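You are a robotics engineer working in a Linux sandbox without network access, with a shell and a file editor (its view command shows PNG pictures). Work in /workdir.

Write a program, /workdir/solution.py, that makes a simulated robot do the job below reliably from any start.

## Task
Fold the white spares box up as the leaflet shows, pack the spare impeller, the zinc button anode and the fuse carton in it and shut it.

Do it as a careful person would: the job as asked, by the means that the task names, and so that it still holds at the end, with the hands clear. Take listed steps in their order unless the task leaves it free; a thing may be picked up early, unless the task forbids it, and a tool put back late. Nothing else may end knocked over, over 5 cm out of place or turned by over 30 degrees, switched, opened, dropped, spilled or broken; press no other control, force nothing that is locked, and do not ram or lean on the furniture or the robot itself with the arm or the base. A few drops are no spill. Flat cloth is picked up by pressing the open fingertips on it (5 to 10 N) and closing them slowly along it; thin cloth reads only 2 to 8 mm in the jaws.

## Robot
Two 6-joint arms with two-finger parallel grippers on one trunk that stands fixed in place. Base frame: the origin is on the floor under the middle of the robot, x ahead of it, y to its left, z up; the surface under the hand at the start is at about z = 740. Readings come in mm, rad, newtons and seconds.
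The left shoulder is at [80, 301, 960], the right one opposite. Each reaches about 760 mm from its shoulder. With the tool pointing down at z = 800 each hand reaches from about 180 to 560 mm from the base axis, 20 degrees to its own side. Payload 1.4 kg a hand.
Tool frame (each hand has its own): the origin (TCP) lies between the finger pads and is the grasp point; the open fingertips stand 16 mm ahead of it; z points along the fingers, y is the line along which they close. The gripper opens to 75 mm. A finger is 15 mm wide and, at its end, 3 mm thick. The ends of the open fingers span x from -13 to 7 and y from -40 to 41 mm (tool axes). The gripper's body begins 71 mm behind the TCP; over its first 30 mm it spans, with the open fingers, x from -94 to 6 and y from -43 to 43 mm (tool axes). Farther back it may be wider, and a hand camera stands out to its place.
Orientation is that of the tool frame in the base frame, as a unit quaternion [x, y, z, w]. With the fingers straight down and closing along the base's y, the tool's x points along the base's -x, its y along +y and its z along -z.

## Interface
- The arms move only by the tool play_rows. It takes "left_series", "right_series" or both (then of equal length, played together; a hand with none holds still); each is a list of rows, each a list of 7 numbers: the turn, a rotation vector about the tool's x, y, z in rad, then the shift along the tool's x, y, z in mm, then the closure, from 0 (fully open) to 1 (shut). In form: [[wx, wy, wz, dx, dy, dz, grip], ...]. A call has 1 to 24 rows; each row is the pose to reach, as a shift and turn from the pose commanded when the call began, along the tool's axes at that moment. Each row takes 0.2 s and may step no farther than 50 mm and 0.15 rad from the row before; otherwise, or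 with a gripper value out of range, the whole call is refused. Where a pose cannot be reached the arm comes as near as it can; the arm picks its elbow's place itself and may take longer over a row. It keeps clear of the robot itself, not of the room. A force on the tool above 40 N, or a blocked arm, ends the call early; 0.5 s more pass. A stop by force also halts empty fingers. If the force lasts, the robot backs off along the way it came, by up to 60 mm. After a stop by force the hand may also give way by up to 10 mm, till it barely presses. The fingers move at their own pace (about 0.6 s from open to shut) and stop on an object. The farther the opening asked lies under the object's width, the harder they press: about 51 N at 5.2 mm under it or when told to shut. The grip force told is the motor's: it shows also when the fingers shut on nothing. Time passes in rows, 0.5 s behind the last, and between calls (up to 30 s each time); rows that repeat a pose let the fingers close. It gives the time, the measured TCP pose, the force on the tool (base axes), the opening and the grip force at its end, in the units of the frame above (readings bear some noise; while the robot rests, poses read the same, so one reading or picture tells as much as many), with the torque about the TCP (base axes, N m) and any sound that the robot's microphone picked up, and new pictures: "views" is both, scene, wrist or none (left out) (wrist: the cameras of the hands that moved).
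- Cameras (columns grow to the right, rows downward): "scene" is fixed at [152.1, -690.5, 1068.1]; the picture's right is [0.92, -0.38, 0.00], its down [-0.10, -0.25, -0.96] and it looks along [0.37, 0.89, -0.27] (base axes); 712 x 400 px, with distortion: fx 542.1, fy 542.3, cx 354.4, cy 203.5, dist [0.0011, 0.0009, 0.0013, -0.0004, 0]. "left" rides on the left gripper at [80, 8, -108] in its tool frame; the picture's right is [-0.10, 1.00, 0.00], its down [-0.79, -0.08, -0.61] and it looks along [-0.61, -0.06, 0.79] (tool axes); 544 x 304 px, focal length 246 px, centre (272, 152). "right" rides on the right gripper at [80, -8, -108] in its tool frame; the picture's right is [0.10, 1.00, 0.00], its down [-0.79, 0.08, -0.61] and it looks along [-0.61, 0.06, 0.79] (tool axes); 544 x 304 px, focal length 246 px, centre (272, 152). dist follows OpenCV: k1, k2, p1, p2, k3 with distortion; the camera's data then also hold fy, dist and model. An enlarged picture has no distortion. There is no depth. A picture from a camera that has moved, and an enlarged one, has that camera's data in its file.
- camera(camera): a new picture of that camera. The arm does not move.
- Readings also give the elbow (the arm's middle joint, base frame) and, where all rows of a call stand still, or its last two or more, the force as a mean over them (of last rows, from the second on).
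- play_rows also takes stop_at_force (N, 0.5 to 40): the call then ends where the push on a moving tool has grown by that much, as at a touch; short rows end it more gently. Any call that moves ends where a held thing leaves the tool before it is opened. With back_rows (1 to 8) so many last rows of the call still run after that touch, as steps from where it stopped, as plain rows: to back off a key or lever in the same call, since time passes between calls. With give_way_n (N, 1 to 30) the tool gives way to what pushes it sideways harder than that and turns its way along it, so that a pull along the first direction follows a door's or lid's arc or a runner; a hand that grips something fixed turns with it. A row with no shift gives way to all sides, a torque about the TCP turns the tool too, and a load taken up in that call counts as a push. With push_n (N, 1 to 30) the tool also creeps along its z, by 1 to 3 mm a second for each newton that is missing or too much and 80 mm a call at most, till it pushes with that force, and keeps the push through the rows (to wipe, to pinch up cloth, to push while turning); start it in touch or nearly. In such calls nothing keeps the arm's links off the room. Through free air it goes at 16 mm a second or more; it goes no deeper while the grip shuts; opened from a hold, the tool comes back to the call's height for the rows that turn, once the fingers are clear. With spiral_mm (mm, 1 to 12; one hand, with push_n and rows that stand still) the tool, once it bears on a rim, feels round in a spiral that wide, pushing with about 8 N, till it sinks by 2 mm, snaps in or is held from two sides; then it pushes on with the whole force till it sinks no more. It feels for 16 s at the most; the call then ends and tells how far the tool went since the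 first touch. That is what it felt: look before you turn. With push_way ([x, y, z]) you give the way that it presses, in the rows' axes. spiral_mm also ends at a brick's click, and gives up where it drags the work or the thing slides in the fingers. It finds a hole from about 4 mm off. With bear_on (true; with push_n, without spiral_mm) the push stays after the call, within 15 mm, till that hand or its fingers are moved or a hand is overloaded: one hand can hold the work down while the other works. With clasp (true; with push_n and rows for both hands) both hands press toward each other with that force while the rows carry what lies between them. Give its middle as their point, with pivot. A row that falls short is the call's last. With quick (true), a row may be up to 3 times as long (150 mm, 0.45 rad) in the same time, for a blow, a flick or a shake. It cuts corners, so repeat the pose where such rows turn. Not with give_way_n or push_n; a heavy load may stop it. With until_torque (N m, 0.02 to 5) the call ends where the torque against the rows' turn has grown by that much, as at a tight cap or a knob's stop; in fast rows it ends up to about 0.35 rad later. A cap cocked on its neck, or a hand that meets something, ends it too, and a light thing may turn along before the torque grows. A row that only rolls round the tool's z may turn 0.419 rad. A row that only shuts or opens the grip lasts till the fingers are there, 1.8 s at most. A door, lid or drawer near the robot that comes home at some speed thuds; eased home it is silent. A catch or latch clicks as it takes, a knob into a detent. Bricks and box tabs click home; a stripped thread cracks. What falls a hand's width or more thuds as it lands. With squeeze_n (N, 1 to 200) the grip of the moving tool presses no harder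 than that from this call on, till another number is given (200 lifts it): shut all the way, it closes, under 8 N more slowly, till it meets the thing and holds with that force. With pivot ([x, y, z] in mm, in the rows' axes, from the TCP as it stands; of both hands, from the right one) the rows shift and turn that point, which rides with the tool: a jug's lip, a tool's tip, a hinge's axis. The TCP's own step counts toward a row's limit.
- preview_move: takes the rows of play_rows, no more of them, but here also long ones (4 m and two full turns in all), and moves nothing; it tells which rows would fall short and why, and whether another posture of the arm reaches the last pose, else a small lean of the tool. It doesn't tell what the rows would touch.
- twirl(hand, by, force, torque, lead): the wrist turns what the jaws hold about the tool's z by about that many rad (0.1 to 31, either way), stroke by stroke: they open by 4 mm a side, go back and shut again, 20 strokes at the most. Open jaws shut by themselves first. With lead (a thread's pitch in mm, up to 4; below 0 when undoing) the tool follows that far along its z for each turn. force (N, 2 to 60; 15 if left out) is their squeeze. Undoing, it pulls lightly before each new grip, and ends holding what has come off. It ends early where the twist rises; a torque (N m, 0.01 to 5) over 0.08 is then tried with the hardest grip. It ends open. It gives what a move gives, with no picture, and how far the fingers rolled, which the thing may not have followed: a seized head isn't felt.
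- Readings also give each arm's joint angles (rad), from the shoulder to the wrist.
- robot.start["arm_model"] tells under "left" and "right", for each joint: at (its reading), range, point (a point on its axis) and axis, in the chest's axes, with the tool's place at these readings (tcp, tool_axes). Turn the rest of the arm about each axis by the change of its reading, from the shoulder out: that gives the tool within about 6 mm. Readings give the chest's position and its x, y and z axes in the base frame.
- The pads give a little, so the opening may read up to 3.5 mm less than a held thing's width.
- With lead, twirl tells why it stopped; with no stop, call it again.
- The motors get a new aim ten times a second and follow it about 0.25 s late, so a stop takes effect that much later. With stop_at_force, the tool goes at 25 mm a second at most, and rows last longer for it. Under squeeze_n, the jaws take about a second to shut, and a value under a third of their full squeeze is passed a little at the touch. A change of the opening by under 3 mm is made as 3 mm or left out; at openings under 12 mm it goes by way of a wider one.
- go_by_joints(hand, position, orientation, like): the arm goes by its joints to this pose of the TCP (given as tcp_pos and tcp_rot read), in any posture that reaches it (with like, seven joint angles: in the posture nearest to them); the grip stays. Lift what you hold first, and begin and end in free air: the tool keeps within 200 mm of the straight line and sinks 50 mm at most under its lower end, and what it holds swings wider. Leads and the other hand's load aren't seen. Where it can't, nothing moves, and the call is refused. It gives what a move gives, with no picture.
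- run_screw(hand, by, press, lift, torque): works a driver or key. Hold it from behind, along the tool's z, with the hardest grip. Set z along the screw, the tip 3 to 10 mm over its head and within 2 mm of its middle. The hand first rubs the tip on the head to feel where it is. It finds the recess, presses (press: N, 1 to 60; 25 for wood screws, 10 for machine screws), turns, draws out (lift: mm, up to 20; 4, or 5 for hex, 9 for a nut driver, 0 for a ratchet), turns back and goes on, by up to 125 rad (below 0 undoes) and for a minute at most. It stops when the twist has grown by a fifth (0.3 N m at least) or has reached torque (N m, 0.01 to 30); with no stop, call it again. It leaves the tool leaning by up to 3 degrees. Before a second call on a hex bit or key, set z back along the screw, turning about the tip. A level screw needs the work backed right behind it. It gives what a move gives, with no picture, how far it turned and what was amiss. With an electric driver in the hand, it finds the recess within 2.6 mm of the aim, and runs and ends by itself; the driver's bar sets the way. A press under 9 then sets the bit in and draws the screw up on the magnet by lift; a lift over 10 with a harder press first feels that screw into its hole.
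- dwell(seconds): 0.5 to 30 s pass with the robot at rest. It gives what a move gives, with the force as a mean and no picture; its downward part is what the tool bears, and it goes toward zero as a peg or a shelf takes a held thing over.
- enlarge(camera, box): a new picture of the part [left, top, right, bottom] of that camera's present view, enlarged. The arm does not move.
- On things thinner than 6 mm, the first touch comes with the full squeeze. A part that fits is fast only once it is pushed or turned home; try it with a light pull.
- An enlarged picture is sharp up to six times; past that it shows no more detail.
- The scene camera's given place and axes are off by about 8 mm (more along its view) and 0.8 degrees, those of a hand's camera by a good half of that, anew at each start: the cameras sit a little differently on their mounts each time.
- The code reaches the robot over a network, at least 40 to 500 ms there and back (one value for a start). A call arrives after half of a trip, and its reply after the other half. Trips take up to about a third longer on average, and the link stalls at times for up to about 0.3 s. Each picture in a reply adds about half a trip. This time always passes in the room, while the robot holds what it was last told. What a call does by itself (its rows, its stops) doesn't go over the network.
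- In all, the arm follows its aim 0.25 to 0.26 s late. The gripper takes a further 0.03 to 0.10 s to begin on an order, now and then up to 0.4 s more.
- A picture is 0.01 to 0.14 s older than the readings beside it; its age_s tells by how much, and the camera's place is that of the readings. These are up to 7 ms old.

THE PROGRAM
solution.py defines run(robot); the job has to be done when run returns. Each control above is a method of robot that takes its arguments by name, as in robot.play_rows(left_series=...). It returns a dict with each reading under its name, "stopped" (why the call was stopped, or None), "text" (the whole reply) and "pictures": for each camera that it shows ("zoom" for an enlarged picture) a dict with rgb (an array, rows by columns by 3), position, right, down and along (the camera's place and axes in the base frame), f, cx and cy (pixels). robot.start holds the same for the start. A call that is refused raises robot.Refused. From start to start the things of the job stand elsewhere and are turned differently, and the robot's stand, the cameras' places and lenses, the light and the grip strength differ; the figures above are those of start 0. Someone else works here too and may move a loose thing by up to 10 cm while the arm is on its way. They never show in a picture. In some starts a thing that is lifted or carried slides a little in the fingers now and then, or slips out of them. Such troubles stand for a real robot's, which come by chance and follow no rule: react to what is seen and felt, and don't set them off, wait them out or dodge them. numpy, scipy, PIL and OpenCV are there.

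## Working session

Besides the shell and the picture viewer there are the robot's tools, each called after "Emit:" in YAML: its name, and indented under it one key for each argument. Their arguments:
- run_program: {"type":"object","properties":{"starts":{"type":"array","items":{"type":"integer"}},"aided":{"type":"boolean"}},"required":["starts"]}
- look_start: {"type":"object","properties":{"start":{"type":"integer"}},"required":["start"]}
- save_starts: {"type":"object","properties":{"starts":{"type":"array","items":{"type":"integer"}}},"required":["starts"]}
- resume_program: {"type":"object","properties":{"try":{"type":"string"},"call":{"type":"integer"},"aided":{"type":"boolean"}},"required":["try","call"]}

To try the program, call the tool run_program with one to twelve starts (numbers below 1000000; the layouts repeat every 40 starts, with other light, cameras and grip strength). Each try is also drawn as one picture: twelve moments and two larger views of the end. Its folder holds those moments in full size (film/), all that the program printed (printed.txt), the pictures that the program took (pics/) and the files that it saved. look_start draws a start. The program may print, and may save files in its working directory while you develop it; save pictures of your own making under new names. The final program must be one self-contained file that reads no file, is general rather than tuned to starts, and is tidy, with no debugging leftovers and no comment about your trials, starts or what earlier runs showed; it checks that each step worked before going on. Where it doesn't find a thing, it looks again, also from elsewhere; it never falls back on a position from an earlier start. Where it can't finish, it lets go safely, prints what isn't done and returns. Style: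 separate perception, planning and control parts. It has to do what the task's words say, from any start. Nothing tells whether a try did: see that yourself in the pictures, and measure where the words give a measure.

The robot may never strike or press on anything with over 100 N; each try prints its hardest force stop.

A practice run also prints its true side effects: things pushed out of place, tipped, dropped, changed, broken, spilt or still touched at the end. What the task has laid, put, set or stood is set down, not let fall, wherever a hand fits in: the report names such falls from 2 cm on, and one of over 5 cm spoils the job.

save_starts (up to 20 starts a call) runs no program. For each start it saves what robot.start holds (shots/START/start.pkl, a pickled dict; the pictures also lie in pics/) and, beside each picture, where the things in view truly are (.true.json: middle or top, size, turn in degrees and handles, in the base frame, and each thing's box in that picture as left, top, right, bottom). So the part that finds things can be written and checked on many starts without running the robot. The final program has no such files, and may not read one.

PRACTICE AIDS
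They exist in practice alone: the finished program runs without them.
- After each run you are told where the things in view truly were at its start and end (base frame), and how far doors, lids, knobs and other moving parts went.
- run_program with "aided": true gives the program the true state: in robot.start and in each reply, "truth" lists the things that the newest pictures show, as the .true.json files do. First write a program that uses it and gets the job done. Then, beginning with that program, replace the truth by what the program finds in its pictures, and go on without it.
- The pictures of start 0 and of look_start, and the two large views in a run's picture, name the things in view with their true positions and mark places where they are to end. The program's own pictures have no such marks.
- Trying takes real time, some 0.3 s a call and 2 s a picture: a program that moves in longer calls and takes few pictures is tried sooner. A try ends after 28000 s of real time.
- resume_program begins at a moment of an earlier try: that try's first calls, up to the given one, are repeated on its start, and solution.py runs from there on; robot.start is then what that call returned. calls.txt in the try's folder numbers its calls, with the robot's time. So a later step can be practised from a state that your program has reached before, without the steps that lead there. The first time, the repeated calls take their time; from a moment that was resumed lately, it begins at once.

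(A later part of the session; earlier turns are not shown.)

```bash
cd /workdir && cat src/g_job.py dev/common.py
```

```text
# =============================================================================
# The job
# =============================================================================

KEEP = 0.6  # the part of its deepest fold that a crease keeps once it has been held
HOLD_TIME = 14.0


def pinch_pose(panel, point, prefer, face, depth=6.0):
    """The tool pose that has this point of a panel between the pads, pointing as nearly as it can along prefer."""
    normal = panel[:3, 2]
    z = unit(prefer - normal * (prefer @ normal))
    return placed(axes(z, face * np.cross(normal, z)), (0, 0, depth), carry(panel, [*point, CARD / 2]))


class Job(Layout):
    def __init__(self, arms, place, angles=None):
        super().__init__(place)
        self.arms, self.angles = arms, dict(angles or {})
        self.touching = ()

    def travel(self, hand, q, grip=None):
        """Take a hand through free air to these joint angles."""
        arms, other = self.arms, opposite(hand)
        grip = arms.grip[hand] if grip is None else grip
        width = OPENING * (1 - min(grip, arms.grip[hand]))
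        way, score = self.route(arms.model[hand], arms.wanted[hand], q, width, (arms.at(other), arms.width(other)))
        if score < 0:
            print("tight route", hand, round(score, 1))
        arms.swing(hand, way, grip)

    def reach(self, hand, T, grip, by=25.0):
        """Come to a pose in free air, along the fingers for the last part."""
        self.travel(hand, self.arms.model[hand].joints_for(backed(T, by))[0], grip)
        self.arms.move({hand: [T]}, 15)

    def park(self, hand):
        self.travel(hand, PARK[hand])

    def hold_floor(self, hand, v=40.0, lean=35.0, force=18.0):
        own = 1 if hand == self.front_hand else -1
        T = placed(self.tilt(own * self.v, 0, lean * own), (6, 0, 16), self.spot(0, own * v, CARD))
        self.reach(hand, shifted(T, 8 * Z), SHUT)
        self.touching = ("floor", "front", "back")
        self.arms.move({hand: [T, Aim(T, -force * Z)]}, 5)

    def let_go_floor(self, hand):
        T = self.arms.goal(hand)
        self.arms.move({hand: [T, shifted(T, 10 * Z)]}, 8)

    def raise_side(self, sign, top=154.0):
        arms, hand = self.arms, self.front_hand
        side, ear = "side" + ends(sign), "front ear" + ends(sign)
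        self.touching = (side, ear)
        out, v, width = sign * self.place[:3, 0], self.v, 40.0
        inward = -20 if sign == self.far else 20
        camera = -self.u
        first = self.tilt(camera, inward, 8)
        pad = (6 * np.sign(-first[2, 0]), width / 2 * np.sign(first[:, 1] @ v), 16)

        def at_edge(r, angle, lean):
            hinge = carry(self.place, (sign * 124, -EAR_HINGE, 0))
            return placed(self.tilt(camera, inward, lean), pad, hinge + r * (cosd(angle) * v + sind(angle) * Z))

        start = at_edge(EAR + 9, 0, 8)
        self.reach(hand, shifted(start, 10 * Z), closure(width))
        arms.move({hand: [shifted(start, 3 * Z), Aim(start, -2 * Z), Aim(at_edge(EAR, 0, 8), -2 * Z - v),
                          Aim(at_edge(EAR - 2, 0, 8), -2 * Z - 4 * v)]}, 5)
        arms.move({hand: [Aim(at_edge(EAR - 3, k, 8 - k / 2), -4 * (cosd(k) * v + sind(k) * Z)
                              + min(0.05 * k, 1) * (cosd(k) * Z - sind(k) * v)) for k in range(4, 33, 4)]}, 4)
        arms.move({hand: [at_edge(EAR, 32, -8), at_edge(EAR + 14, 28, 0), at_edge(EAR + 14, 10, 25)]}, 8)
        arms.move({hand: [shifted(at_edge(r, 0, 30), 1.5 * Z) for r in (EAR + 12, EAR - 5)]
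                   + [at_edge(r, k, 30) for r, k in ((52, 5), (50, 15), (47, 28), (43, 45), (40, 60))]}, 5)

        def held(angle, bend, torque=0.0):
            lean = np.interp(angle, [0, 90], [20, 12])
            prefer = unit(-Z + np.tan(np.radians(lean)) * out - 0.3 * v)
            rot = pinch_pose(self.panel(ear, **{side: angle, ear: max(bend, -13)}), (0, 0), prefer, self.far)[:3, :3]
            T = placed(rot, (0, 0, 6), carry(self.panel(ear, **{side: angle, ear: bend}), (sign * 128, -119, CARD / 2)))
            arm = carry(T, (0, 0, 6)) - carry(self.place, (sign * HALF_X, 0, CARD / 2))
            arm -= v * (arm @ v)
            return Aim(T, torque * np.cross(sign * v, arm) / (arm @ arm))

        T = held(0, 60).T
        arms.move({hand: [Aim(T, grip=closure(12)), Aim(T, grip=SHUT), T, T]}, 8, squeeze_n=20)
        self.note("pinched", hand)
        arms.move({hand: [held(k, 60, min(260, 13 * k)) for k in range(10, 81, 10)]}, 8)
        arms.move({hand: [held(85, k, 130) for k in (45, 30, 15, 0, -5)]}, 8)
        self.note("straight", hand)
        arms.move({hand: [held(k, np.interp(k, [110, 155], [-3, -25]), np.interp(k, [130, 150], [180, 280]))
                          for k in np.linspace(95, top, 7)]}, 8)
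        arms.wait(HOLD_TIME)
        self.note("over", hand)
        rest = KEEP * top
        arms.move({hand: [held(k, np.interp(k, [110, 155], [0, -25])) for k in np.linspace(top - 10, rest, 5)]}, 10)
        T = held(rest, 0).T
        arms.move({hand: [Aim(T, grip=closure(22)), T, backed(T, 45)]}, 12)
        self.angles.update({side: rest, ear: 0})

    def press_side(self, sign, top=153.0):
        """Bend a standing side far inward with a fingertip, so that it stays upright when let go."""
        arms, hand, side = self.arms, self.front_hand, "side" + ends(sign)
        self.touching = (side,)
        out = sign * self.place[:3, 0]
        rot = self.tilt(self.v, 0, 25)

        def pressing(angle, torque=0.0, radius=42.0):
            point = self.spot(0, 40, CARD / 2) + HALF_X * out + radius * (cosd(angle) * out + sind(angle) * Z)
            normal = sind(angle) * out - cosd(angle) * Z
            T = placed(rot, (6, 0, 16), point + CARD / 2 * normal + 3 * sind(angle) * out)
            return Aim(T, -torque / radius * unit(normal + 0.2 * Z * (angle > 115)))

        begin = self.angles[side]
        self.reach(hand, shifted(pressing(begin).T, 16 * out), SHUT)
        arms.move({hand: [pressing(k, np.interp(k, [begin, 130, 136, 148], [0, 190, 220, 380]))
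                          for k in np.linspace(begin, top, 9)]}, 8)
        self.note("over", hand)
        arms.wait(HOLD_TIME)
        self.note("held", hand)
        arms.move({hand: [pressing(k) for k in np.linspace(top - 8, 85, 5)] + [shifted(pressing(85).T, 10 * out)]}, 10)
        self.angles[side] = KEEP * top

    def fold_ear(self, end, sign, top=146.0):
        arms, hand = self.arms, self.front_hand if end == "front" else self.lid_hand
        side, ear = "side" + ends(sign), f"{end} ear{ends(sign)}"
        self.touching = (ear,)
        along = -1 if end == "front" else 1
        point = (sign * 140, along * (EAR_HINGE + 43))
        self.angles[side] = 89.0

        def held(angle):
            P = self.panel(ear, **{ear: max(angle, 0 if sign == self.far else 25)})
            x = P[:3, 1] * along * (1 if sign == self.far else -1)
            return placed(axes(-sign * P[:3, 0], x), (0, 0, 6), carry(self.panel(ear, **{ear: angle}), [*point, CARD / 2]))

        begin = self.angles.get(ear, 0)
        self.reach(hand, backed(held(begin), 35), closure(34))
        T = held(max(begin, 30))
        arms.move({hand: [held(begin), Aim(T, grip=closure(12)), T, Aim(T, grip=SHUT), T, T]}, 12, squeeze_n=25)
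        self.note("pinched", hand)
        arms.move({hand: [held(k) for k in np.linspace(max(begin, 30), top, 12)[1:]]}, 10)
        arms.wait(HOLD_TIME)
        self.note("over", hand)
        rest = KEEP * top
        T = held(rest)
        arms.move({hand: [held(k) for k in np.linspace(top, rest, 6)[1:]] + [Aim(T, grip=closure(20)), T, backed(T, 40)]}, 10)
        self.angles[ear] = rest

    def pad(self, out, radius, angle, lean, width=40.0, finger=1, hinge=(HALF_Y, 0.0)):
        """The pose with one fingertip on an arc about an end wall's crease: the outer (1) or inner (-1) finger."""
        rot = self.tilt(-self.u, 0, lean * out)
        tip = (0, finger * (width / 2 + (finger < 0) * 3) * np.sign(rot[:, 1] @ self.v) * out, 16)
        return placed(rot, tip, self.spot(0, out * (hinge[0] + radius * cosd(angle)), hinge[1] + radius * sind(angle)))

    def pry(self, hand, out, length, force, torque):
        """Lift a flat end of the blank by the friction of a pad on its edge."""
        arms, d = self.arms, out * self.v
        start = self.pad(out, length + 9, 0, 8)
        self.reach(hand, shifted(start, 10 * Z), closure(40))
        arms.move({hand: [shifted(start, 3 * Z), Aim(start, -2 * Z), Aim(self.pad(out, length, 0, 8), -2 * Z - d),
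                          Aim(self.pad(out, length - 2, 0, 8), -2 * Z - force * d)]}, 5)
        self.note("pressed", hand)

        def lifted(k):
            push = min(force, torque / (length * sind(k)))
            return Aim(self.pad(out, length - np.interp(k, [0, 24, 40], [3, 5, 6]), k, np.interp(k, [0, 12, 24, 40], [8, 3, 3, 12])),
                       push * (0.15 * Z - d))

        arms.move({hand: [lifted(k) for k in np.arange(3, 40, 3)]}, 5)
        self.note("lifted", hand)

    def raise_front(self):
        arms, hand = self.arms, self.front_hand
        self.touching = ("front", "top", "inner")
        self.pry(hand, 1, 111.5, 7, 270)
        arms.move({hand: [Aim(self.pad(1, r, k, lean), -2 * self.v)
                          for r, k, lean in ((100, 45, 18), (95, 55, 20), (92, 65, 20), (92, 75, 20), (92, 86, 20))]}, 6)
        self.note("up", hand)
        arms.move({hand: [self.pad(1, 95, k, 20) for k in (75, 60, 45)] + [shifted(self.pad(1, 95, 42, 20), 50 * Z)]}, 10)

    def front_grip(self, tip=0.0):
        """The pose that has the front wall between the pads, with the tray tipped forward by so much."""
        T = placed(self.tilt(-self.u), TIP, self.spot(0, 73.2, 22))
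        return about(self.spot(0, 78, 0), turn(np.cross(Z, self.v), tip)) @ T

    def hold_front(self):
        hand, T = self.front_hand, self.front_grip()
        self.touching = ("front", "top", "inner")
        self.reach(hand, T, closure(32), 55)
        self.arms.move({hand: [Aim(T, grip=SHUT), T, T, T, Aim(T, -8 * Z)]}, squeeze_n=200)

    def lid_grip(self, back, lid):
        P = self.panel("lid", back=back, lid=lid)
        return placed(axes(-P[:3, 1], -self.u), TIP, carry(P, (0, HALF_Y + WALL + LID - 18, CARD / 2)))

    def raise_lid(self):
        arms, hand = self.arms, self.lid_hand
        self.touching = ("lid", "flap", "front", "top", "inner")
        self.reach(hand, self.pad(-1, 285, 3, 45, 70), closure(70))
        arms.move({self.front_hand: [Aim(self.front_grip(k), -4 * Z) for k in (3, 6)]}, 5)
        self.note("tipped", hand)
        arms.move({hand: [self.pad(-1, 260, 2.5, 45, 70), self.pad(-1, 222, 3, 45, 70)]}, 10)
        arms.move({self.front_hand: [Aim(self.front_grip(k), -8 * Z) for k in (3, -1)]}, 5)
        self.note("hooked", hand)
        arms.move({hand: [self.pad(-1, r, k, 45, 70) for r, k in ((220, 10), (216, 20), (210, 30), (205, 38), (178, 39))]}, 12)
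        T = self.lid_grip(33, 12)
        arms.move({hand: [Aim(T, grip=closure(20)), Aim(T, grip=SHUT), T, T]}, 12)
        self.note("pinched", hand)
        arms.move({hand: [self.lid_grip(k, np.interp(k, [33, 60], [12, 0])) for k in np.linspace(40, 94, 9)]}, 12)
        self.note("up", hand)
        arms.wait(HOLD_TIME)
        self.note("held", hand)
        T = self.lid_grip(41, 20)
        arms.move({hand: [self.lid_grip(*k) for k in ((80, 8), (70, 22), (58, 38), (50, 52), (48, 52), (44, 35))]
                   + [T, Aim(T, grip=closure(30)), T, backed(T, 85)]}, 20)

    def move_tray(self, place):
        hand, before = self.front_hand, self.front_grip()
        self.set_place(place)
        T = self.front_grip()
        self.arms.move({hand: [before, T, T, Aim(T, -8 * Z)]}, 10)

    def fold_wing(self, sign, top=150.0):
        arms, hand, wing = self.arms, self.lid_hand, "wing" + ends(sign)
        self.touching = (wing, "front", "top", "inner")
        slant, least = (5, 0) if sign == self.far else (15, 22)

        def held(angle):
            P = self.panel(wing, **{wing: max(angle, least)})
            rot = axes(-cosd(slant) * P[:3, 1] - sind(slant) * sign * P[:3, 0], -sign * P[:3, 0])
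            return placed(rot, (0, 0, 6), carry(self.panel(wing, **{wing: angle}), (sign * (WING_HINGE + 36), 241, CARD / 2)))

        begin = self.angles.get(wing, 0)
        self.reach(hand, backed(held(begin), 25), closure(34), 15)
        T = held(max(begin, least))
        arms.move({hand: [held(begin), Aim(T, grip=closure(14)), T, Aim(T, grip=SHUT), T, T]}, 12, squeeze_n=200)
        self.note("pinched", hand)
        for part in np.array_split(np.linspace(max(begin, least), top, 13)[1:], 3):
            arms.move({hand: [held(k) for k in part]}, 10)
            self.note(part[-1], hand)
        arms.wait(HOLD_TIME)
        self.note("held", hand)
        rest = KEEP * top
        T = held(rest)
        arms.move({hand: [held(k) for k in np.linspace(top, rest, 6)[1:]] + [Aim(T, grip=closure(22)), T, backed(T, 45)]}, 10)
        self.angles[wing] = rest

    def fold_flap(self, top=125.0, slant=22.0):
        arms, hand = self.arms, self.lid_hand
        self.touching = ("flap", "front", "top", "inner")
        back, lid = self.angles["back"], self.angles["lid"]

        def held(angle, rise=None):
            rise = np.interp(angle, [0, 40, 80, 100, 115, 130], [1, 0.96, 0.8, 0.64, 0.5, 0.4]) if rise is None else rise
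            P = self.panel("flap", back=back * rise, lid=lid * rise, flap=angle)
            rot = axes(-cosd(slant) * P[:3, 1] + sind(slant) * self.u, -self.u)
            return placed(rot, (0, 0, 6), carry(P, (0, HALF_Y + WALL + LID + 26, CARD / 2)))

        begin = self.angles.get("flap", 0)
        T = held(begin)
        self.reach(hand, backed(T, 25), closure(34), 15)
        arms.move({hand: [T, Aim(T, grip=closure(14)), T, Aim(T, grip=SHUT), T, T]}, 12, squeeze_n=200)
        self.note("pinched", hand)
        for part in np.array_split(np.linspace(begin, top, 13)[1:], 3):
            arms.move({hand: [held(k) for k in part]}, 10)
            self.note(part[-1], hand)
        arms.wait(HOLD_TIME)
        self.note("held", hand)
        rest = 0.62 * (top - 8)
        T = held(rest, 0.9)
        arms.move({hand: [held(k) for k in np.linspace(top, rest, 6)[1:-1]] + [T, Aim(T, grip=closure(26)), T, backed(T, 45)]}, 10)
        self.angles["flap"] = rest
import pickle, os, time
np.set_printoptions(precision=1, suppress=True, linewidth=200)
def truth(arms):
    return {t['name'].replace('white spares box','').strip():t for t in arms.reply.get('truth',[])}
def tr(arms,refresh=False):
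    if refresh:
        r=arms.robot.camera(camera='scene'); arms.reply=dict(arms.reply,truth=r.get('truth',[]))
    T=truth(arms); b=T.get('',{})
    return f"box{b.get('centre')} {b.get('yaw')} t{b.get('tilt')} "+' '.join(f"{''.join(w[0] for w in k.split()) if k!='lid' else k}={t['now']:.0f}" for k,t in sorted(T.items()) if abs(t.get('now',0))>0.9)
def st(arms,h,B=None):
    T=arms.at(h); G=arms.goal(h); p=carry(T,TIP); e=p-carry(G,TIP); F=arms.felt(h)
    if B is not None: p=carry(inverse(B),p); e=e@B[:3,:3]; F=F@B[:3,:3]
    return f"{h[0]} tip{p} e{e} a{gap(T,G)[1]:.1f} F{F} w{arms.width(h):.1f}"+''.join(' '+l for l in arms.reply['text'].split('\n') if 'sound' in l or 'heard' in l or 'click' in l)
def zoom(arms,P,half):
    p=arms.scene0; u,z=p.project(P); k=half*p.focal[0]/z
    return arms.picture('scene',[max(0,u[0]-k*1.78),max(0,u[1]-k),min(711,u[0]+k*1.78),min(399,u[1]+k)])
def tip_pose(tip,R): return pose(R,np.asarray(tip,float)-R@TIP)
def dump(arms,name,**extra):
    d={k:v for k,v in arms.__dict__.items() if k not in('robot','reply','model','scene0')}
    d['model']={h:m.__dict__ for h,m in arms.model.items()}; d['scene0']=arms.scene0.__dict__; d['extra']=extra
    d['calls']=arms.robot.calls; pickle.dump(d,open(name+'.pkl','wb')); print('DUMP',name,arms.robot.calls)
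def restore(robot,path):
    d=pickle.load(open(path,'rb')); a=Arms.__new__(Arms); ex=d.pop('extra'); a.__dict__.update(d); a.robot=Counted(robot,d.get('calls',47)); a.reply=robot.start
    if 'aim' in d:
        a.told={h:solve_arm(h,a.aim[h])[0] for h in HANDS}; a.wanted=dict(a.told); a.push={h:NO_PUSH for h in HANDS}; a.trim={h:np.zeros(6) for h in HANDS}; a.lead=dict(a.trim); del a.aim
    a.clicks=d.get('clicks',0); a.scene_pose=d.get('scene_pose')
    a.model={}
    for h,m in d['model'].items(): a.model[h]=ArmModel.__new__(ArmModel); a.model[h].__dict__.update(m)
    a.scene0=Picture.__new__(Picture); a.scene0.__dict__.update(d['scene0'])
    return a,ex
PARK={h:np.array([SIDE[h]*0.9,0.0,1.6,1.4,0,0]) for h in HANDS}
def orient(cam_az,lean_az=0,lean=0):
    """tool x towards azimuth cam_az, then hand leaning (top) towards lean_az"""
    d=np.array([cosd(lean_az),sind(lean_az),0]); return turn(np.cross(Z,d),lean)@axes(-Z,[cosd(cam_az),sind(cam_az),0])
def goto(a,ts,grips=None,up=70):
    r={}
    for h,T in ts.items():
        G=a.goal(h); q,room=a.model[h].joints_for(shifted(T,up*Z))
        if room<0 or a.model[h].joints_for(T)[1]<0: print('ROOM',h,room,a.model[h].joints_for(T))
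        r[h]=[q]
    a.swing(r,grips)

class Counted:
    def __init__(s,robot,calls=0): s.inner=robot; s.calls=calls; s.start=robot.start; s.Refused=robot.Refused; s.truth=robot.start.get('truth',[])
    def __getattr__(s,n):
        f=getattr(s.inner,n)
        def g(**k):
            s.calls+=1; r=f(**k); s.truth=r.get('truth',s.truth)
            for l in r.get('text','').split('\n'):
                if l and not re.match(r'(clock|left_|right_|chest|left joints|right joints)',l) and n not in('camera','enlarge'): print('  TEXT',s.calls,l[:160])
            return r
        return g
LOG=[]
_send=Arms.send
def _logged(self,orders,o):
    before=dict(self.wanted); _send(self,orders,o); LOG.append(dict(reply={k:v for k,v in self.reply.items() if k not in('pictures','truth')},before=before,moved=list(orders),told=dict(self.told),wanted=dict(self.wanted),lead=dict(self.lead),trim=dict(self.trim),push=dict(self.push),call=self.robot.calls))
    if self.reply['stopped']: print('!!',self.robot.calls,self.reply['stopped'][:100])
Arms.send=_logged
def savelog(): pickle.dump(LOG,open('log.pkl','wb'))
CENTRES={'':('floor',(0,0)),'right back ear':('back ear+',(123,102.6)),'left back ear':('back ear-',(-123,102.6)),'right lid wing':('wing+',(112.3,204.6)),'left lid wing':('wing-',(-112.3,204.6)),'back wall':('back',(0,103.2)),'right side':('side+',(123.1,0)),'left side':('side-',(-123.1,0)),'lid':('lid',(0,201.3)),'inner wall':('inner',(0,-162.5)),'wall top':('top',(0,-133.1)),'front wall':('front',(0,-103.2)),'lid flap':('flap',(0,294.7)),'right front ear':('front ear+',(123,-102.5)),'left front ear':('front ear-',(-123,-102.5))}
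class Truth:
    """true box state, mapped into the calibrated world"""
    def __init__(s,a,B=None,W=None,ang=None):
        s.a=a; s.B=B; s.ang=dict(ang or {}); s.W=np.eye(4) if W is None else W
        s.get()
        if W is None: s.W=B@inverse(s.B); s.B=B
    def get(s,cams=('scene',)):
        for c in cams:
            s.a.robot.camera(camera=c)
            T={t['name'].replace('white spares box','').strip():t for t in s.a.robot.truth}
            s.fresh=set()
            for k,t in T.items():
                if 'now' in t: s.ang[CENTRES[k][0]]=t['now']; s.fresh.add(CENTRES[k][0])
            seen=[(CENTRES[k],t['centre']) for k,t in T.items() if k in CENTRES]
            free=[n for n in('back','lid','side+','side-','front','top') if n not in s.fresh]
            if len(seen)>2:
                B0=inverse(s.W)@s.B; x0=np.r_[B0[:2,3],yaw_of(B0),[s.ang.get(n,0) for n in free]]
                def f(x):
                    P=panel_poses(on_table(*x[:3]),{**s.ang,**dict(zip(free,x[3:]))})
                    return np.r_[np.concatenate([carry(P[n],[*c,1.5])-q for (n,c),q in seen]),0.05*(x-x0)]
                x=least_squares(f,x0).x; s.B=s.W@on_table(*x[:3]); s.ang.update(zip(free,map(float,x[3:])))
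            s.T=T
        return s
    def __str__(s):
        return f"[{s.B[0,3]:.0f} {s.B[1,3]:.0f} {yaw_of(s.B):.1f} t{s.T.get('',{}).get('tilt')}] "+' '.join(f"{k.replace(' ear','E')}={v:.0f}{'' if k in s.fresh else '?'}" for k,v in sorted(s.ang.items()) if abs(v)>.9)
def hold_point(T,pt): return lambda p: pose(T,np.asarray(p,float)-T@np.asarray(pt,float))
def check(a,h,T,width,B,ang,skip=(),other=None,leaf=495):
    """clearances of a pose"""
    f,p=[carry(T,k) for k in hand_points(width)]; P=panel_poses(B,ang); c,r=arm_balls(h,T); al=np.vstack([f,p])
    o={'room':100*a.model[h].joints_for(T)[1],'beam':min(box_distance(al,*BEAM).min(),(box_distance(c,*BEAM)-r).min())-18,'table':p[:,2].min()-740,'ftab':f[:,2].min()-740+10,
       'leaf':min((leaf+.57*(al[:,2]-740)-al[:,0]).min()*.87-5,((leaf+.57*(c[:,2]-740)-c[:,0])*.87-r).min())}
    for n in PANELS:
        o[n]=min(panel_distance(n,P[n],p).min(),99 if n in skip else panel_distance(n,P[n],f).min()+3)
    if other is not None:
        g='left' if h=='right' else 'right'; o['hands']=hands_apart({h:T,g:other},{h:width,g:0})-15
    return o
def worst(os,lim=8):
    w={}
    for i,o in enumerate(os):
        for k,v in o.items():
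            if v<lim and v<w.get(k,(1e9,))[0]: w[k]=(round(float(v)),i)
    return w
def leaning(az,lean): return -np.array([sind(lean)*cosd(az),sind(lean)*sind(az),cosd(lean)])
def dense_finger():
    P=[]
    for z in np.arange(16,-58,-1.5):
        far=np.interp(-z,[-16,0,21,32,41,47],[-6,-19,-40,-56,-75,-95]); th=np.interp(-z,[-16,10,50],[3,6,22.5])
        P+=[(x,y,z) for x in np.linspace(far,6.5,int((6.5-far)/8)+2) for y in(-th,th)]
    return np.array(P)
DF=dense_finger()
def touch_pose(name,P,pt,face,R,off=0):
    """shut fingers touching the face (+1 inner, -1 outer) with the tip over pt"""
    m=face*P[:3,2]; T=tip_pose(carry(P,[*pt,1.5]),R); p=carry(inverse(P)@T,DF); k=inside(PANELS[name][3],p,0.5)
    d=1.5-(face*(p[k,2]-1.5)).min(); return shifted(T,(d+off)*m),m
MOCK=os.getcwd().startswith('/tmp/mock')
JOB=[None]; WARN={}
def _look(self,cams=('scene',)):
    if MOCK: return
    t=self.t; t.ang=dict(self.angles); t.get(cams); self.angles=dict(t.ang); self.set_place(t.B)
def _note(self,m,h=None):
    if MOCK: return
    keep=dict(self.angles); t=self.t; t.get((h,) if h else ('scene',))
    e=''
    if h:
        a=self.arms; M=np.column_stack([self.u,self.v,Z]); p=carry(a.at(h),TIP)
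        e=f"{h[0]} {(p-self.place[:3,3])@M} e{(p-carry(a.goal(h),TIP))@M} F{a.felt(h)@M} w{a.width(h):.1f}"
    print(' ',m,e,f"[{t.B[0,3]:.0f} {t.B[1,3]:.0f} {yaw_of(t.B):.1f} t{t.T.get('',{}).get('tilt')}]",' '.join(f"{k.replace(' ear','E').replace('front','f').replace('back','b')}={v:.0f}" for k,v in sorted(t.ang.items()) if k in t.fresh and abs(v-keep.get(k,0))>1.5))
Job.look=_look; Job.note=_note
_play2=Arms.play
def _checked(self,series,**o):
    j=JOB[0]
    if j is not None and MOCK:
        for h,rows in series.items():
            g='left' if h=='right' else 'right'
            for i,(q,push,grip) in enumerate(rows):
                if i%2 and i<len(rows)-1: continue
                oth=self.model[g].tool(series[g][min(i,len(series[g])-1)][0]) if g in series else self.goal(g)
                c=check(self,h,self.model[h].tool(q),75*(1-grip),j.place,j.angles,(),oth,LEAF[0])
                c['room']=min(c['room'],100*(q-JOINT_LOW).min(),100*(JOINT_HIGH-q).min())
                for k,v in c.items():
                    if k not in j.touching and v<6 and v<WARN.get(k,(1e9,))[0]: WARN[k]=(round(float(v)),h[0],self.robot.calls+1,i)
    r=_play2(self,series,**o)
    return r
import re
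LEAF=[540]
Arms.play=_checked
def step(j,name,f,*a,save=False,**k):
    WARN.clear(); c0=j.arms.robot.calls; f(*a,**k); j.look(('scene',))
    print(name,a,f"calls {c0}-{j.arms.robot.calls}",dict(WARN) if MOCK else j.t)
    if save: dump(j.arms,save,B=j.place,W=j.t.W,ang=j.angles)
def resume(robot,path):
    a,ex=restore(robot,path); j=Job(a,ex['B'],ex.get('ang')); j.t=Truth(a,ex['B'],ex.get('W'),ex.get('ang')); JOB[0]=j; j.angles=j.angles if MOCK else dict(j.t.ang); j.leaflet=on_table(LEAF[0],50,0); return j

def fine(j,m,h,names):
    if MOCK: return
    t=j.t; t.get((h,)); a=j.arms; M=np.column_stack([j.u,j.v,Z]); p=carry(a.at(h),TIP)
    print(' ',m,f"{(p-j.place[:3,3])@M} F{a.felt(h)@M} w{a.width(h):.1f} g{a.reply.get(h+'_gripper_force',0):.0f} [{t.B[0,3]:.0f} {t.B[1,3]:.0f} t{t.T.get('',{}).get('tilt')}]",' '.join(f"{t.ang.get(k,0):.1f}{'' if k in t.fresh else '?'}" for k in names))
def both(j,m,names=('back','lid','flap','wing+','wing-'),cams=('scene','left','right')):
    if MOCK: return
    t=j.t; fresh=set(); a=j.arms
    for c in cams: t.get((c,)); fresh|=t.fresh
    M=np.column_stack([j.u,j.v,Z]); f=lambda h:f"{h[0]}{((carry(a.at(h),TIP)-j.place[:3,3])@M).round()}F{a.felt(h)@M}"
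    print(' ',m,f(j.lid_hand),f(j.front_hand),f"[{t.B[0,3]:.0f} {t.B[1,3]:.0f} {yaw_of(t.B):.0f} t{t.T.get('',{}).get('tilt')}]",' '.join(f"{t.ang.get(k,0):.0f}{'' if k in fresh else '?'}" for k in names))
```

```bash
cd /workdir && for f in e9 e17 e11 e12 e13 e16 e15; do echo "#### $f"; cat dev/$f.py; done; cat dev/mock.py
```

```text
#### e9
def rollover(j):
    F,L=j.front_hand,j.lid_hand; a=j.arms
    def S(vi,z,lean,down=0,inward=0,vo=None):
        w=60 if vo is None else vo-vi
        rot=j.tilt(-j.u,0,lean); tip=(0,-w/2*np.sign(rot[:,1]@j.v),16)
        return Aim(placed(rot,tip,j.spot(0,vi,z)),-down*Z-inward*j.v,closure(w))
    P=lambda r,k,l,**kw: j.pad(1,r,k,l,width=60,finger=-1,**kw)
    a.move({F:[Aim(P(150,42,25),grip=closure(60)),P(130,27,25),P(100,33,25),P(100,55,25),P(102,75,25),S(72,102,25,0,2)]},10,squeeze_n=40)
    for k in ((55,97,20,2,2.5),(42,86,15,4,2),(34,73,10,5.5,1),(31,63,5,6,0,88),(31,55,5,7,0,86),(31,48,5,8,0,84),(33,40,5,8,0,82),(37,32,5,6,0,80),(45,24,5,4,0,79),(55,20,3,2,0,78),(64,18,0,0,0,78)):
        A=S(*k)
        a.move({F:[A,A]},5); j.note(k[:2],F)
    T=A.T
    a.move({F:[Aim(T,grip=SHUT)]*4}); j.note('squeeze',F)
    a.move({F:[Aim(T,grip=closure(30))]*4}); j.note('open',F)
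def run(robot):
    j=resume(robot,'/workdir/runs/029_start35/sides.pkl'); F,L=j.front_hand,j.lid_hand; a=j.arms
    keep=Job.note; Job.note=lambda *a:None
    j.let_go_floor(L)
    j.hold_floor(L,115)
    step(j,'ear',j.fold_ear,'front',j.far)
    step(j,'ear',j.fold_ear,'front',-j.far)
    j.let_go_floor(L); j.park(L)
    j.hold_floor(F,115)
    step(j,'ear',j.fold_ear,'back',j.far)
    step(j,'ear',j.fold_ear,'back',-j.far)
    j.let_go_floor(F); j.park(F)
    j.hold_floor(L,58,41)
    step(j,'front',j.raise_front,save='up')
    Job.note=keep
    step(j,'over',lambda:rollover(j),save='over')
#### e17
def run(robot):
    j=resume(robot,'/workdir/runs/030_start35/over.pkl'); F,L=j.front_hand,j.lid_hand; a=j.arms
    a.move({L:[Aim(a.goal(L),-18*Z)]})
    j.touching=('inner','front','top'); N=('front','top','inner')
    S=lambda vi,z,vo=78,push=NO_PUSH:Aim(placed(j.tilt(-j.u),TIP,j.spot(0,(vi+vo)/2,z)),push,closure(vo-vi))
    a.move({F:[S(38,22),S(38,10)]},5,squeeze_n=200)
    a.move({F:[S(50,10)]*3},5); fine(j,'50',F,N)
    T=S(66,9).T
    a.move({F:[Aim(T,grip=SHUT)]*6}); fine(j,'squeeze',F,N)
    a.wait(8)
    for s in(10,9,8.2,7.5,6.8,6):
        a.move({F:[Aim(T,grip=closure(18))]*4}); fine(j,'open',F,N)
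        a.move({F:[Aim(T,grip=closure(s))]*4}); fine(j,s,F,N)
        a.wait(4); fine(j,'wait',F,N)
    a.move({F:[Aim(T,grip=closure(18))]*4}); fine(j,'open',F,N)
#### e11
def grasp(centre,azimuth,pitch):
    camera=np.array([cosd(azimuth),sind(azimuth),0]); rot=turn(np.cross(Z,camera),pitch)@axes(-Z,camera)
    T=placed(rot,(-3,0,8),centre+12*Z)
    return shifted(T,(centre[2]+4-carry(T,FINGER)[:,2].min())*Z)
def run(robot):
    j=resume(robot,'/workdir/runs/041_start35/flap.pkl'); F,L=j.front_hand,j.lid_hand; a=j.arms
    T=a.goal(F); a.move({F:[T,Aim(T,grip=closure(30)),T,T,shifted(T,70*Z)]},15); j.park(F); j.park(L); j.look()
    W=j.t.W
    items={'fuse carton':(422,-425,141),'spare impeller':(314,360,0),'zinc button anode':(443,371,0)}
    for name,h,w,u,sq in(('fuse carton','right',45,0,12),('spare impeller','left',51,55,20),('zinc button anode','left',48,-55,30)):
        x,y,yaw=items[name]; c=carry(W,[x,y,740]); yaw+=yaw_of(W)
        az=yaw if name=='fuse carton' else 180
        p=0 if name=='fuse carton' else 18 if u>0 else 6
        G=grasp(c,az,p); P=grasp(j.spot(u,-5,CARD),-90 if name=='fuse carton' else 180,p)
        print(name,a.model[h].joints_for(G)[1],a.model[h].joints_for(P)[1],{k:round(v) for k,v in j.clearances(h,P,w+12,panel_poses(j.place,j.angles)).items() if v<5})
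        j.reach(h,shifted(G,60*Z),OPEN); None; a.move({h:[shifted(G,25*Z)]}); a.settle(h); a.move({h:[G,G]},10); None
        a.move({h:[Aim(G,grip=SHUT)]*2},squeeze_n=sq); a.move({h:[G]*3}); print(st(a,h),a.reply[h+'_gripper_force'])
        a.move({h:[shifted(G,100*Z)]*3},20); print(st(a,h)); None
        a.move({h:[shifted(G,170*Z)]}); j.travel(h,a.model[h].joints_for(shifted(P,160*Z))[0]); a.move({h:[shifted(P,70*Z)]*2}); a.settle(h); None
        a.move({h:[shifted(P,15*Z),shifted(P,3*Z),Aim(P,-2*Z),Aim(P,-2*Z)]},10); print(st(a,h))
        a.move({h:[Aim(P,grip=closure(w+12)),P,P,shifted(P,100*Z)]},15); None; j.park(h); j.look(); print(j.t,[t['centre'] for t in a.robot.truth if t['name']==name])
    dump(a,'packed',B=j.place,W=j.t.W,ang=j.angles)
#### e12
def on_lid(j,back,lid,s,lean,force=0.0,off=0.0,ahead=0.0):
    P=j.panel('lid',back=back,lid=lid); rot=j.tilt(-j.u,0,-lean)
    tip=(0,(OPENING/2+1.5)*np.sign(rot[:,1]@j.v),16)
    return Aim(placed(rot,tip,carry(P,(0,HALF_Y+WALL+s,-1-off))),force*P[:3,2]+ahead*j.v,OPEN)
def on_flap(j,lid,flap,r=28,force=0.0,off=0.0):
    P=j.panel('flap',back=90,lid=lid,flap=flap)
    return Aim(placed(j.tilt(j.v,0,38),(-6,0,16),carry(P,(0,HALF_Y+WALL+LID+r,-off))),force*P[:3,2],SHUT)
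def run(robot):
    j=resume(robot,'/workdir/runs/043_start35/packed.pkl'); F,L=j.front_hand,j.lid_hand; a=j.arms
    j.angles.update(back=23,lid=16)
    step(j,'hold',j.hold_front)
    j.angles.update(back=23,lid=16)
    def p1():
        j.touching=('lid','front','top','inner')
        A=on_lid(j,23,16,126,48,off=14); j.reach(L,A.T,OPEN); both(j,'start')
        a.move({L:[on_lid(j,b,l,s,48,1.5) for b,l,s in((30,16,126),(45,17,126),(60,18,126),(75,19,126),(90,20,124))]},10); both(j,'up')
        j.angles.update(back=90,lid=20)
        T=a.goal(F); a.move({F:[T,Aim(T,grip=closure(26)),T,T,shifted(T,45*Z),shifted(T,60*Z+45*j.v)]},12)
        j.travel(F,a.model[F].joints_for(shifted(on_flap(j,68,74).T,35*j.v+15*Z))[0],SHUT); both(j,'free')
    step(j,'p1',p1,save='p1')
    def p2():
        for l,s,lean in((35,100,45),(50,78,40),(60,64,36),(68,58,35)):
            a.move({L:[on_lid(j,90,l,s,lean,255/s)]},6); both(j,l)
        j.angles.update(back=90,lid=68)
    step(j,'p2',p2,save='p2')
    def p3():
        j.touching=('lid','flap','back','top','inner')
        a.move({F:[on_flap(j,68,74,off=6)]},8)
        for l,k,f in((68,85,6),(68,97,7),(68,108,8),(72,106,8),(76,103,8)):
            A=on_flap(j,l,k,force=f)
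            a.move({F:[A,A],L:[on_lid(j,90,l,58,35,4.4,ahead=f)]},4); both(j,(l,k))
        T=a.goal(F); a.move({F:[Aim(shifted(T,8*j.v+6*Z)),shifted(T,25*j.v+30*Z)],L:[on_lid(j,90,77,58,35,5,ahead=2)]},6); both(j,'off')
    step(j,'p3',p3,save='p3')
    def p4():
        T=placed(j.tilt(j.v,0,25),(6,0,16),j.spot(0,50,56))
        a.move({F:[shifted(T,50*Z+10*j.v),shifted(T,36*Z),Aim(shifted(T,15*Z),-5*Z),Aim(T,-6*Z),Aim(T,-12*Z)]},6); both(j,'pressed')
        a.move({L:[shifted(a.goal(L),30*Z-30*j.v)]},10); both(j,'L off')
        a.robot.dwell(seconds=15)
        a.move({F:[T,shifted(T,50*Z)]},5); both(j,'F off')
        a.robot.dwell(seconds=25); both(j,'later')
    step(j,'p4',p4,save='p4')
#### e13
def on_lid(j,back,lid,s,lean,force=0.0,off=0.0,ahead=0.0):
    P=j.panel('lid',back=back,lid=lid); rot=j.tilt(-j.u,0,-lean)
    tip=(0,(OPENING/2+1.5)*np.sign(rot[:,1]@j.v),16)
    return Aim(placed(rot,tip,carry(P,(0,HALF_Y+WALL+s,-1-off))),force*P[:3,2]+ahead*j.v,OPEN)
def on_flap(j,lid,flap,r=28,force=0.0,off=0.0):
    P=j.panel('flap',back=90,lid=lid,flap=flap)
    return Aim(placed(j.tilt(j.v,0,38),(-6,0,16),carry(P,(0,HALF_Y+WALL+LID+r,-off))),force*P[:3,2],SHUT)
def run(robot):
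    j=resume(robot,'/workdir/runs/044_start35/p2.pkl'); F,L=j.front_hand,j.lid_hand; a=j.arms
    def p3():
        j.touching=('lid','flap','back','top','inner')
        a.settle(F)
        a.move({F:[on_flap(j,66,74,33,off=8)],L:[on_lid(j,90,68,62,31,5.5,ahead=1)]},8); both(j,'near')
        for l,k,r,f,fl in((67,90,33,2.5,5),(67,104,33,3.5,5),(72,103,30,4,6),(77,101,24,4.5,7),(81,98,16,4.5,8)):
            A=on_flap(j,l,k,r,force=f)
            a.move({F:[A,A],L:[on_lid(j,90,l,62,31,fl,ahead=2)]},4); both(j,(l,k))
        T=a.goal(F); a.move({F:[Aim(shifted(T,8*j.v+6*Z)),shifted(T,25*j.v+30*Z)]},6); both(j,'off')
        for l,fl in((86,9),(90,11)):
            a.move({L:[on_lid(j,90,l,62,31,fl,ahead=2)]},4); both(j,l)
    step(j,'p3',p3,save='p3')
    def p4():
        T=placed(j.tilt(j.v,0,25),(6,0,16),j.spot(0,50,56))
        a.move({F:[shifted(T,50*Z+10*j.v),shifted(T,16*Z),Aim(T,-6*Z),Aim(T,-10*Z)]},6); both(j,'pressed')
        a.move({L:[shifted(a.goal(L),30*Z-30*j.v)]},10); both(j,'L off')
        a.robot.dwell(seconds=15)
        a.move({F:[T,shifted(T,50*Z)]},5); both(j,'F off')
        a.robot.dwell(seconds=25); both(j,'later')
    step(j,'p4',p4,save='p4')
#### e16
def run(robot):
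    j=resume(robot,'/workdir/runs/007_start35/cal.pkl'); F,L=j.front_hand,j.lid_hand; a=j.arms
    j.touching=tuple(PANELS)
    for N,w,mv in((8,0,(50,0,0)),(16,0,(-40,0,0)),(25,0,(40,0,0)),(16,0,(0,40,0)),(16,60,(-40,-40,0)),(16,0,(0,0,12)),(4,0,(0,0,-12))):
        B=j.place; M=shifted(about(B[:3,3],turn(Z,mv[2])),[mv[0],mv[1],0]); T={}
        for h,v in((F,110),(L,-210)):
            t=placed(j.tilt(-j.u),(0,0,16),j.spot(0,v,3)); T[h]=t
            j.reach(h,shifted(t,12*Z),closure(w))
        a.settle(F,L); a.move({h:[T[h],Aim(T[h],-N*Z)] for h in T},5)
        p0={h:carry(a.at(h),TIP) for h in T}
        def way(h):
            d=unit(carry(M,T[h][:3,3])-T[h][:3,3])
            return [Aim(blend(np.eye(4),M,s)@T[h],-N*Z+0.35*N*d) for s in(0.1,0.5,1,1)]
        a.move({h:way(h) for h in T},5)
        p1={h:carry(a.at(h),TIP) for h in T}; f={h:a.felt(h) for h in T}
        a.move({h:[a.at(h),shifted(a.at(h),15*Z)] for h in T},8); j.look()
        M2=j.place@inverse(B)
        print(N,w,mv,*[f"{h[0]} tip{(p1[h]-p0[h])[:2]} card{(carry(M2,p0[h])-p0[h])[:2]} F{f[h]}" for h in T])
#### e15
def run(robot):
    a=Arms(Counted(robot)); a.play({h:[(PARK[h],NO_PUSH,OPEN)] for h in HANDS})
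    p=a.picture('scene'); B,cam=find_blank(p); a.scene_fix=cam@inverse(p.pose); raw=p.pose; p.pose=cam
    tb=[t for t in a.robot.truth if t['name']=='white spares box'][0]
    print(B[:3,3],round(yaw_of(B),1),tb['centre'],tb['yaw'])
    j=Job(a,B); j.leaflet=on_table(max(480,carry(B,BLANK_RIM[0])[:,0].max()-30),B[1,3],0)
    D=dict(B=B,scene=p.__dict__,raw=raw,truth=a.robot.truth,S={},pics={},survey=[])
    for h in HANDS:
        S=[];pics=[];m=a.model[h]
        for q in itertools.islice(j.blank_views(m,0),10):
            j.travel(h,q); p=a.picture(h); pics.append(p); f=sight_blank(p,B,40 if len(S)<2 else 14)
            if f: S.append((p.joints,B@f[0],f[1])); m.calibrate(S); print(np.array(gap(B@f[0],p.pose)),end='')
            else: print('--',end='')
        tips=find_fingertips(pics,m.mount); print(h,round(m.calibrate(S,tips),2),tips is not None)
        D['S'][h]=S; D['pics'][h]=[p.__dict__ for p in pics]
        o=opposite(h)
        for t in((350,450*SIDE[h],740),(580,380*SIDE[h],740),(560,60*SIDE[h],740),(300,120*SIDE[h],740)):
            q=j.viewpoint(m,np.array(t,float),340,(a.at(o),75))
            if q is None: print('no view',t); continue
            j.travel(h,q); p=a.picture(h); D['survey'].append((h,p.__dict__)); D['truth']=D['truth']+a.robot.truth
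        j.park(h)
    D['x']={h:a.model[h].__dict__ for h in HANDS}
    pickle.dump(D,open('data.pkl','wb')); savelog()
"""kinematic dry run: python3 dev/mock.py START"""
import sys,pickle,os,json,numpy as np
os.makedirs('/tmp/mock',exist_ok=True); os.chdir('/tmp/mock')
G={'__name__':'sol'}; exec(compile(open('/workdir/solution.py').read(),'solution.py','exec'),G)
s=int(sys.argv[1]); start=pickle.load(open(f'/workdir/shots/{s}/start.pkl','rb'))
start['truth']=json.load(open(f'/workdir/shots/{s}/pics/000_scene.true.json'))['things']
class Refused(Exception): pass
class M:
    Refused=Refused
    def __init__(m): m.start=start; m.r=dict(start); m.aim={h:G['forward'](h,G['joints_read'](h,start)) for h in G['HANDS']}
    def put(m,h,T):
        q,room=G['solve_arm'](h,T); sg=G['SIDE'][h]; m.aim[h]=T
        m.r[h+'_joint angles']=[-sg*q[0],q[1],0,q[2],q[3],np.pi/2+sg*q[4],-sg*q[5]]; return room,q
    def play_rows(m,**k):
        m.r=dict(m.r,stopped=None,text='')
        for h in G['HANDS']:
            rows=k.get(h+'_series')
            if rows:
                A=m.aim[h]; prev=A; assert len(rows)<=24; worst=(9,)
                for r in rows:
                    T=A@G['pose'](G['spin'](r[:3]),r[3:6]); d,a=G['gap'](prev,T); prev=T
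                    if d>50 or a>8.59: print('MOCK step too long',h,d,a)
                    room,q=m.put(h,T); worst=min(worst,(room,list(q.round(2))))
                if worst[0]<0: print('MOCK limit',h,worst)
                m.r[h+'_grip_width']=75*(1-rows[-1][6])
        return m.r
    def camera(m,camera): return m.r
    def enlarge(m,camera,box): return dict(m.r,pictures={'zoom':start['pictures'][camera]})
    def dwell(m,seconds): return m.r
robot=M()
if 'restore' in G:
    old=G['restore']
    def restore(r,path):
        a,ex=old(r,path)
        for h in G['HANDS']: robot.put(h,G['forward'](h,a.told[h]))
        a.reply=robot.r; return a,ex
    G['restore']=restore
G['run'](robot)
```

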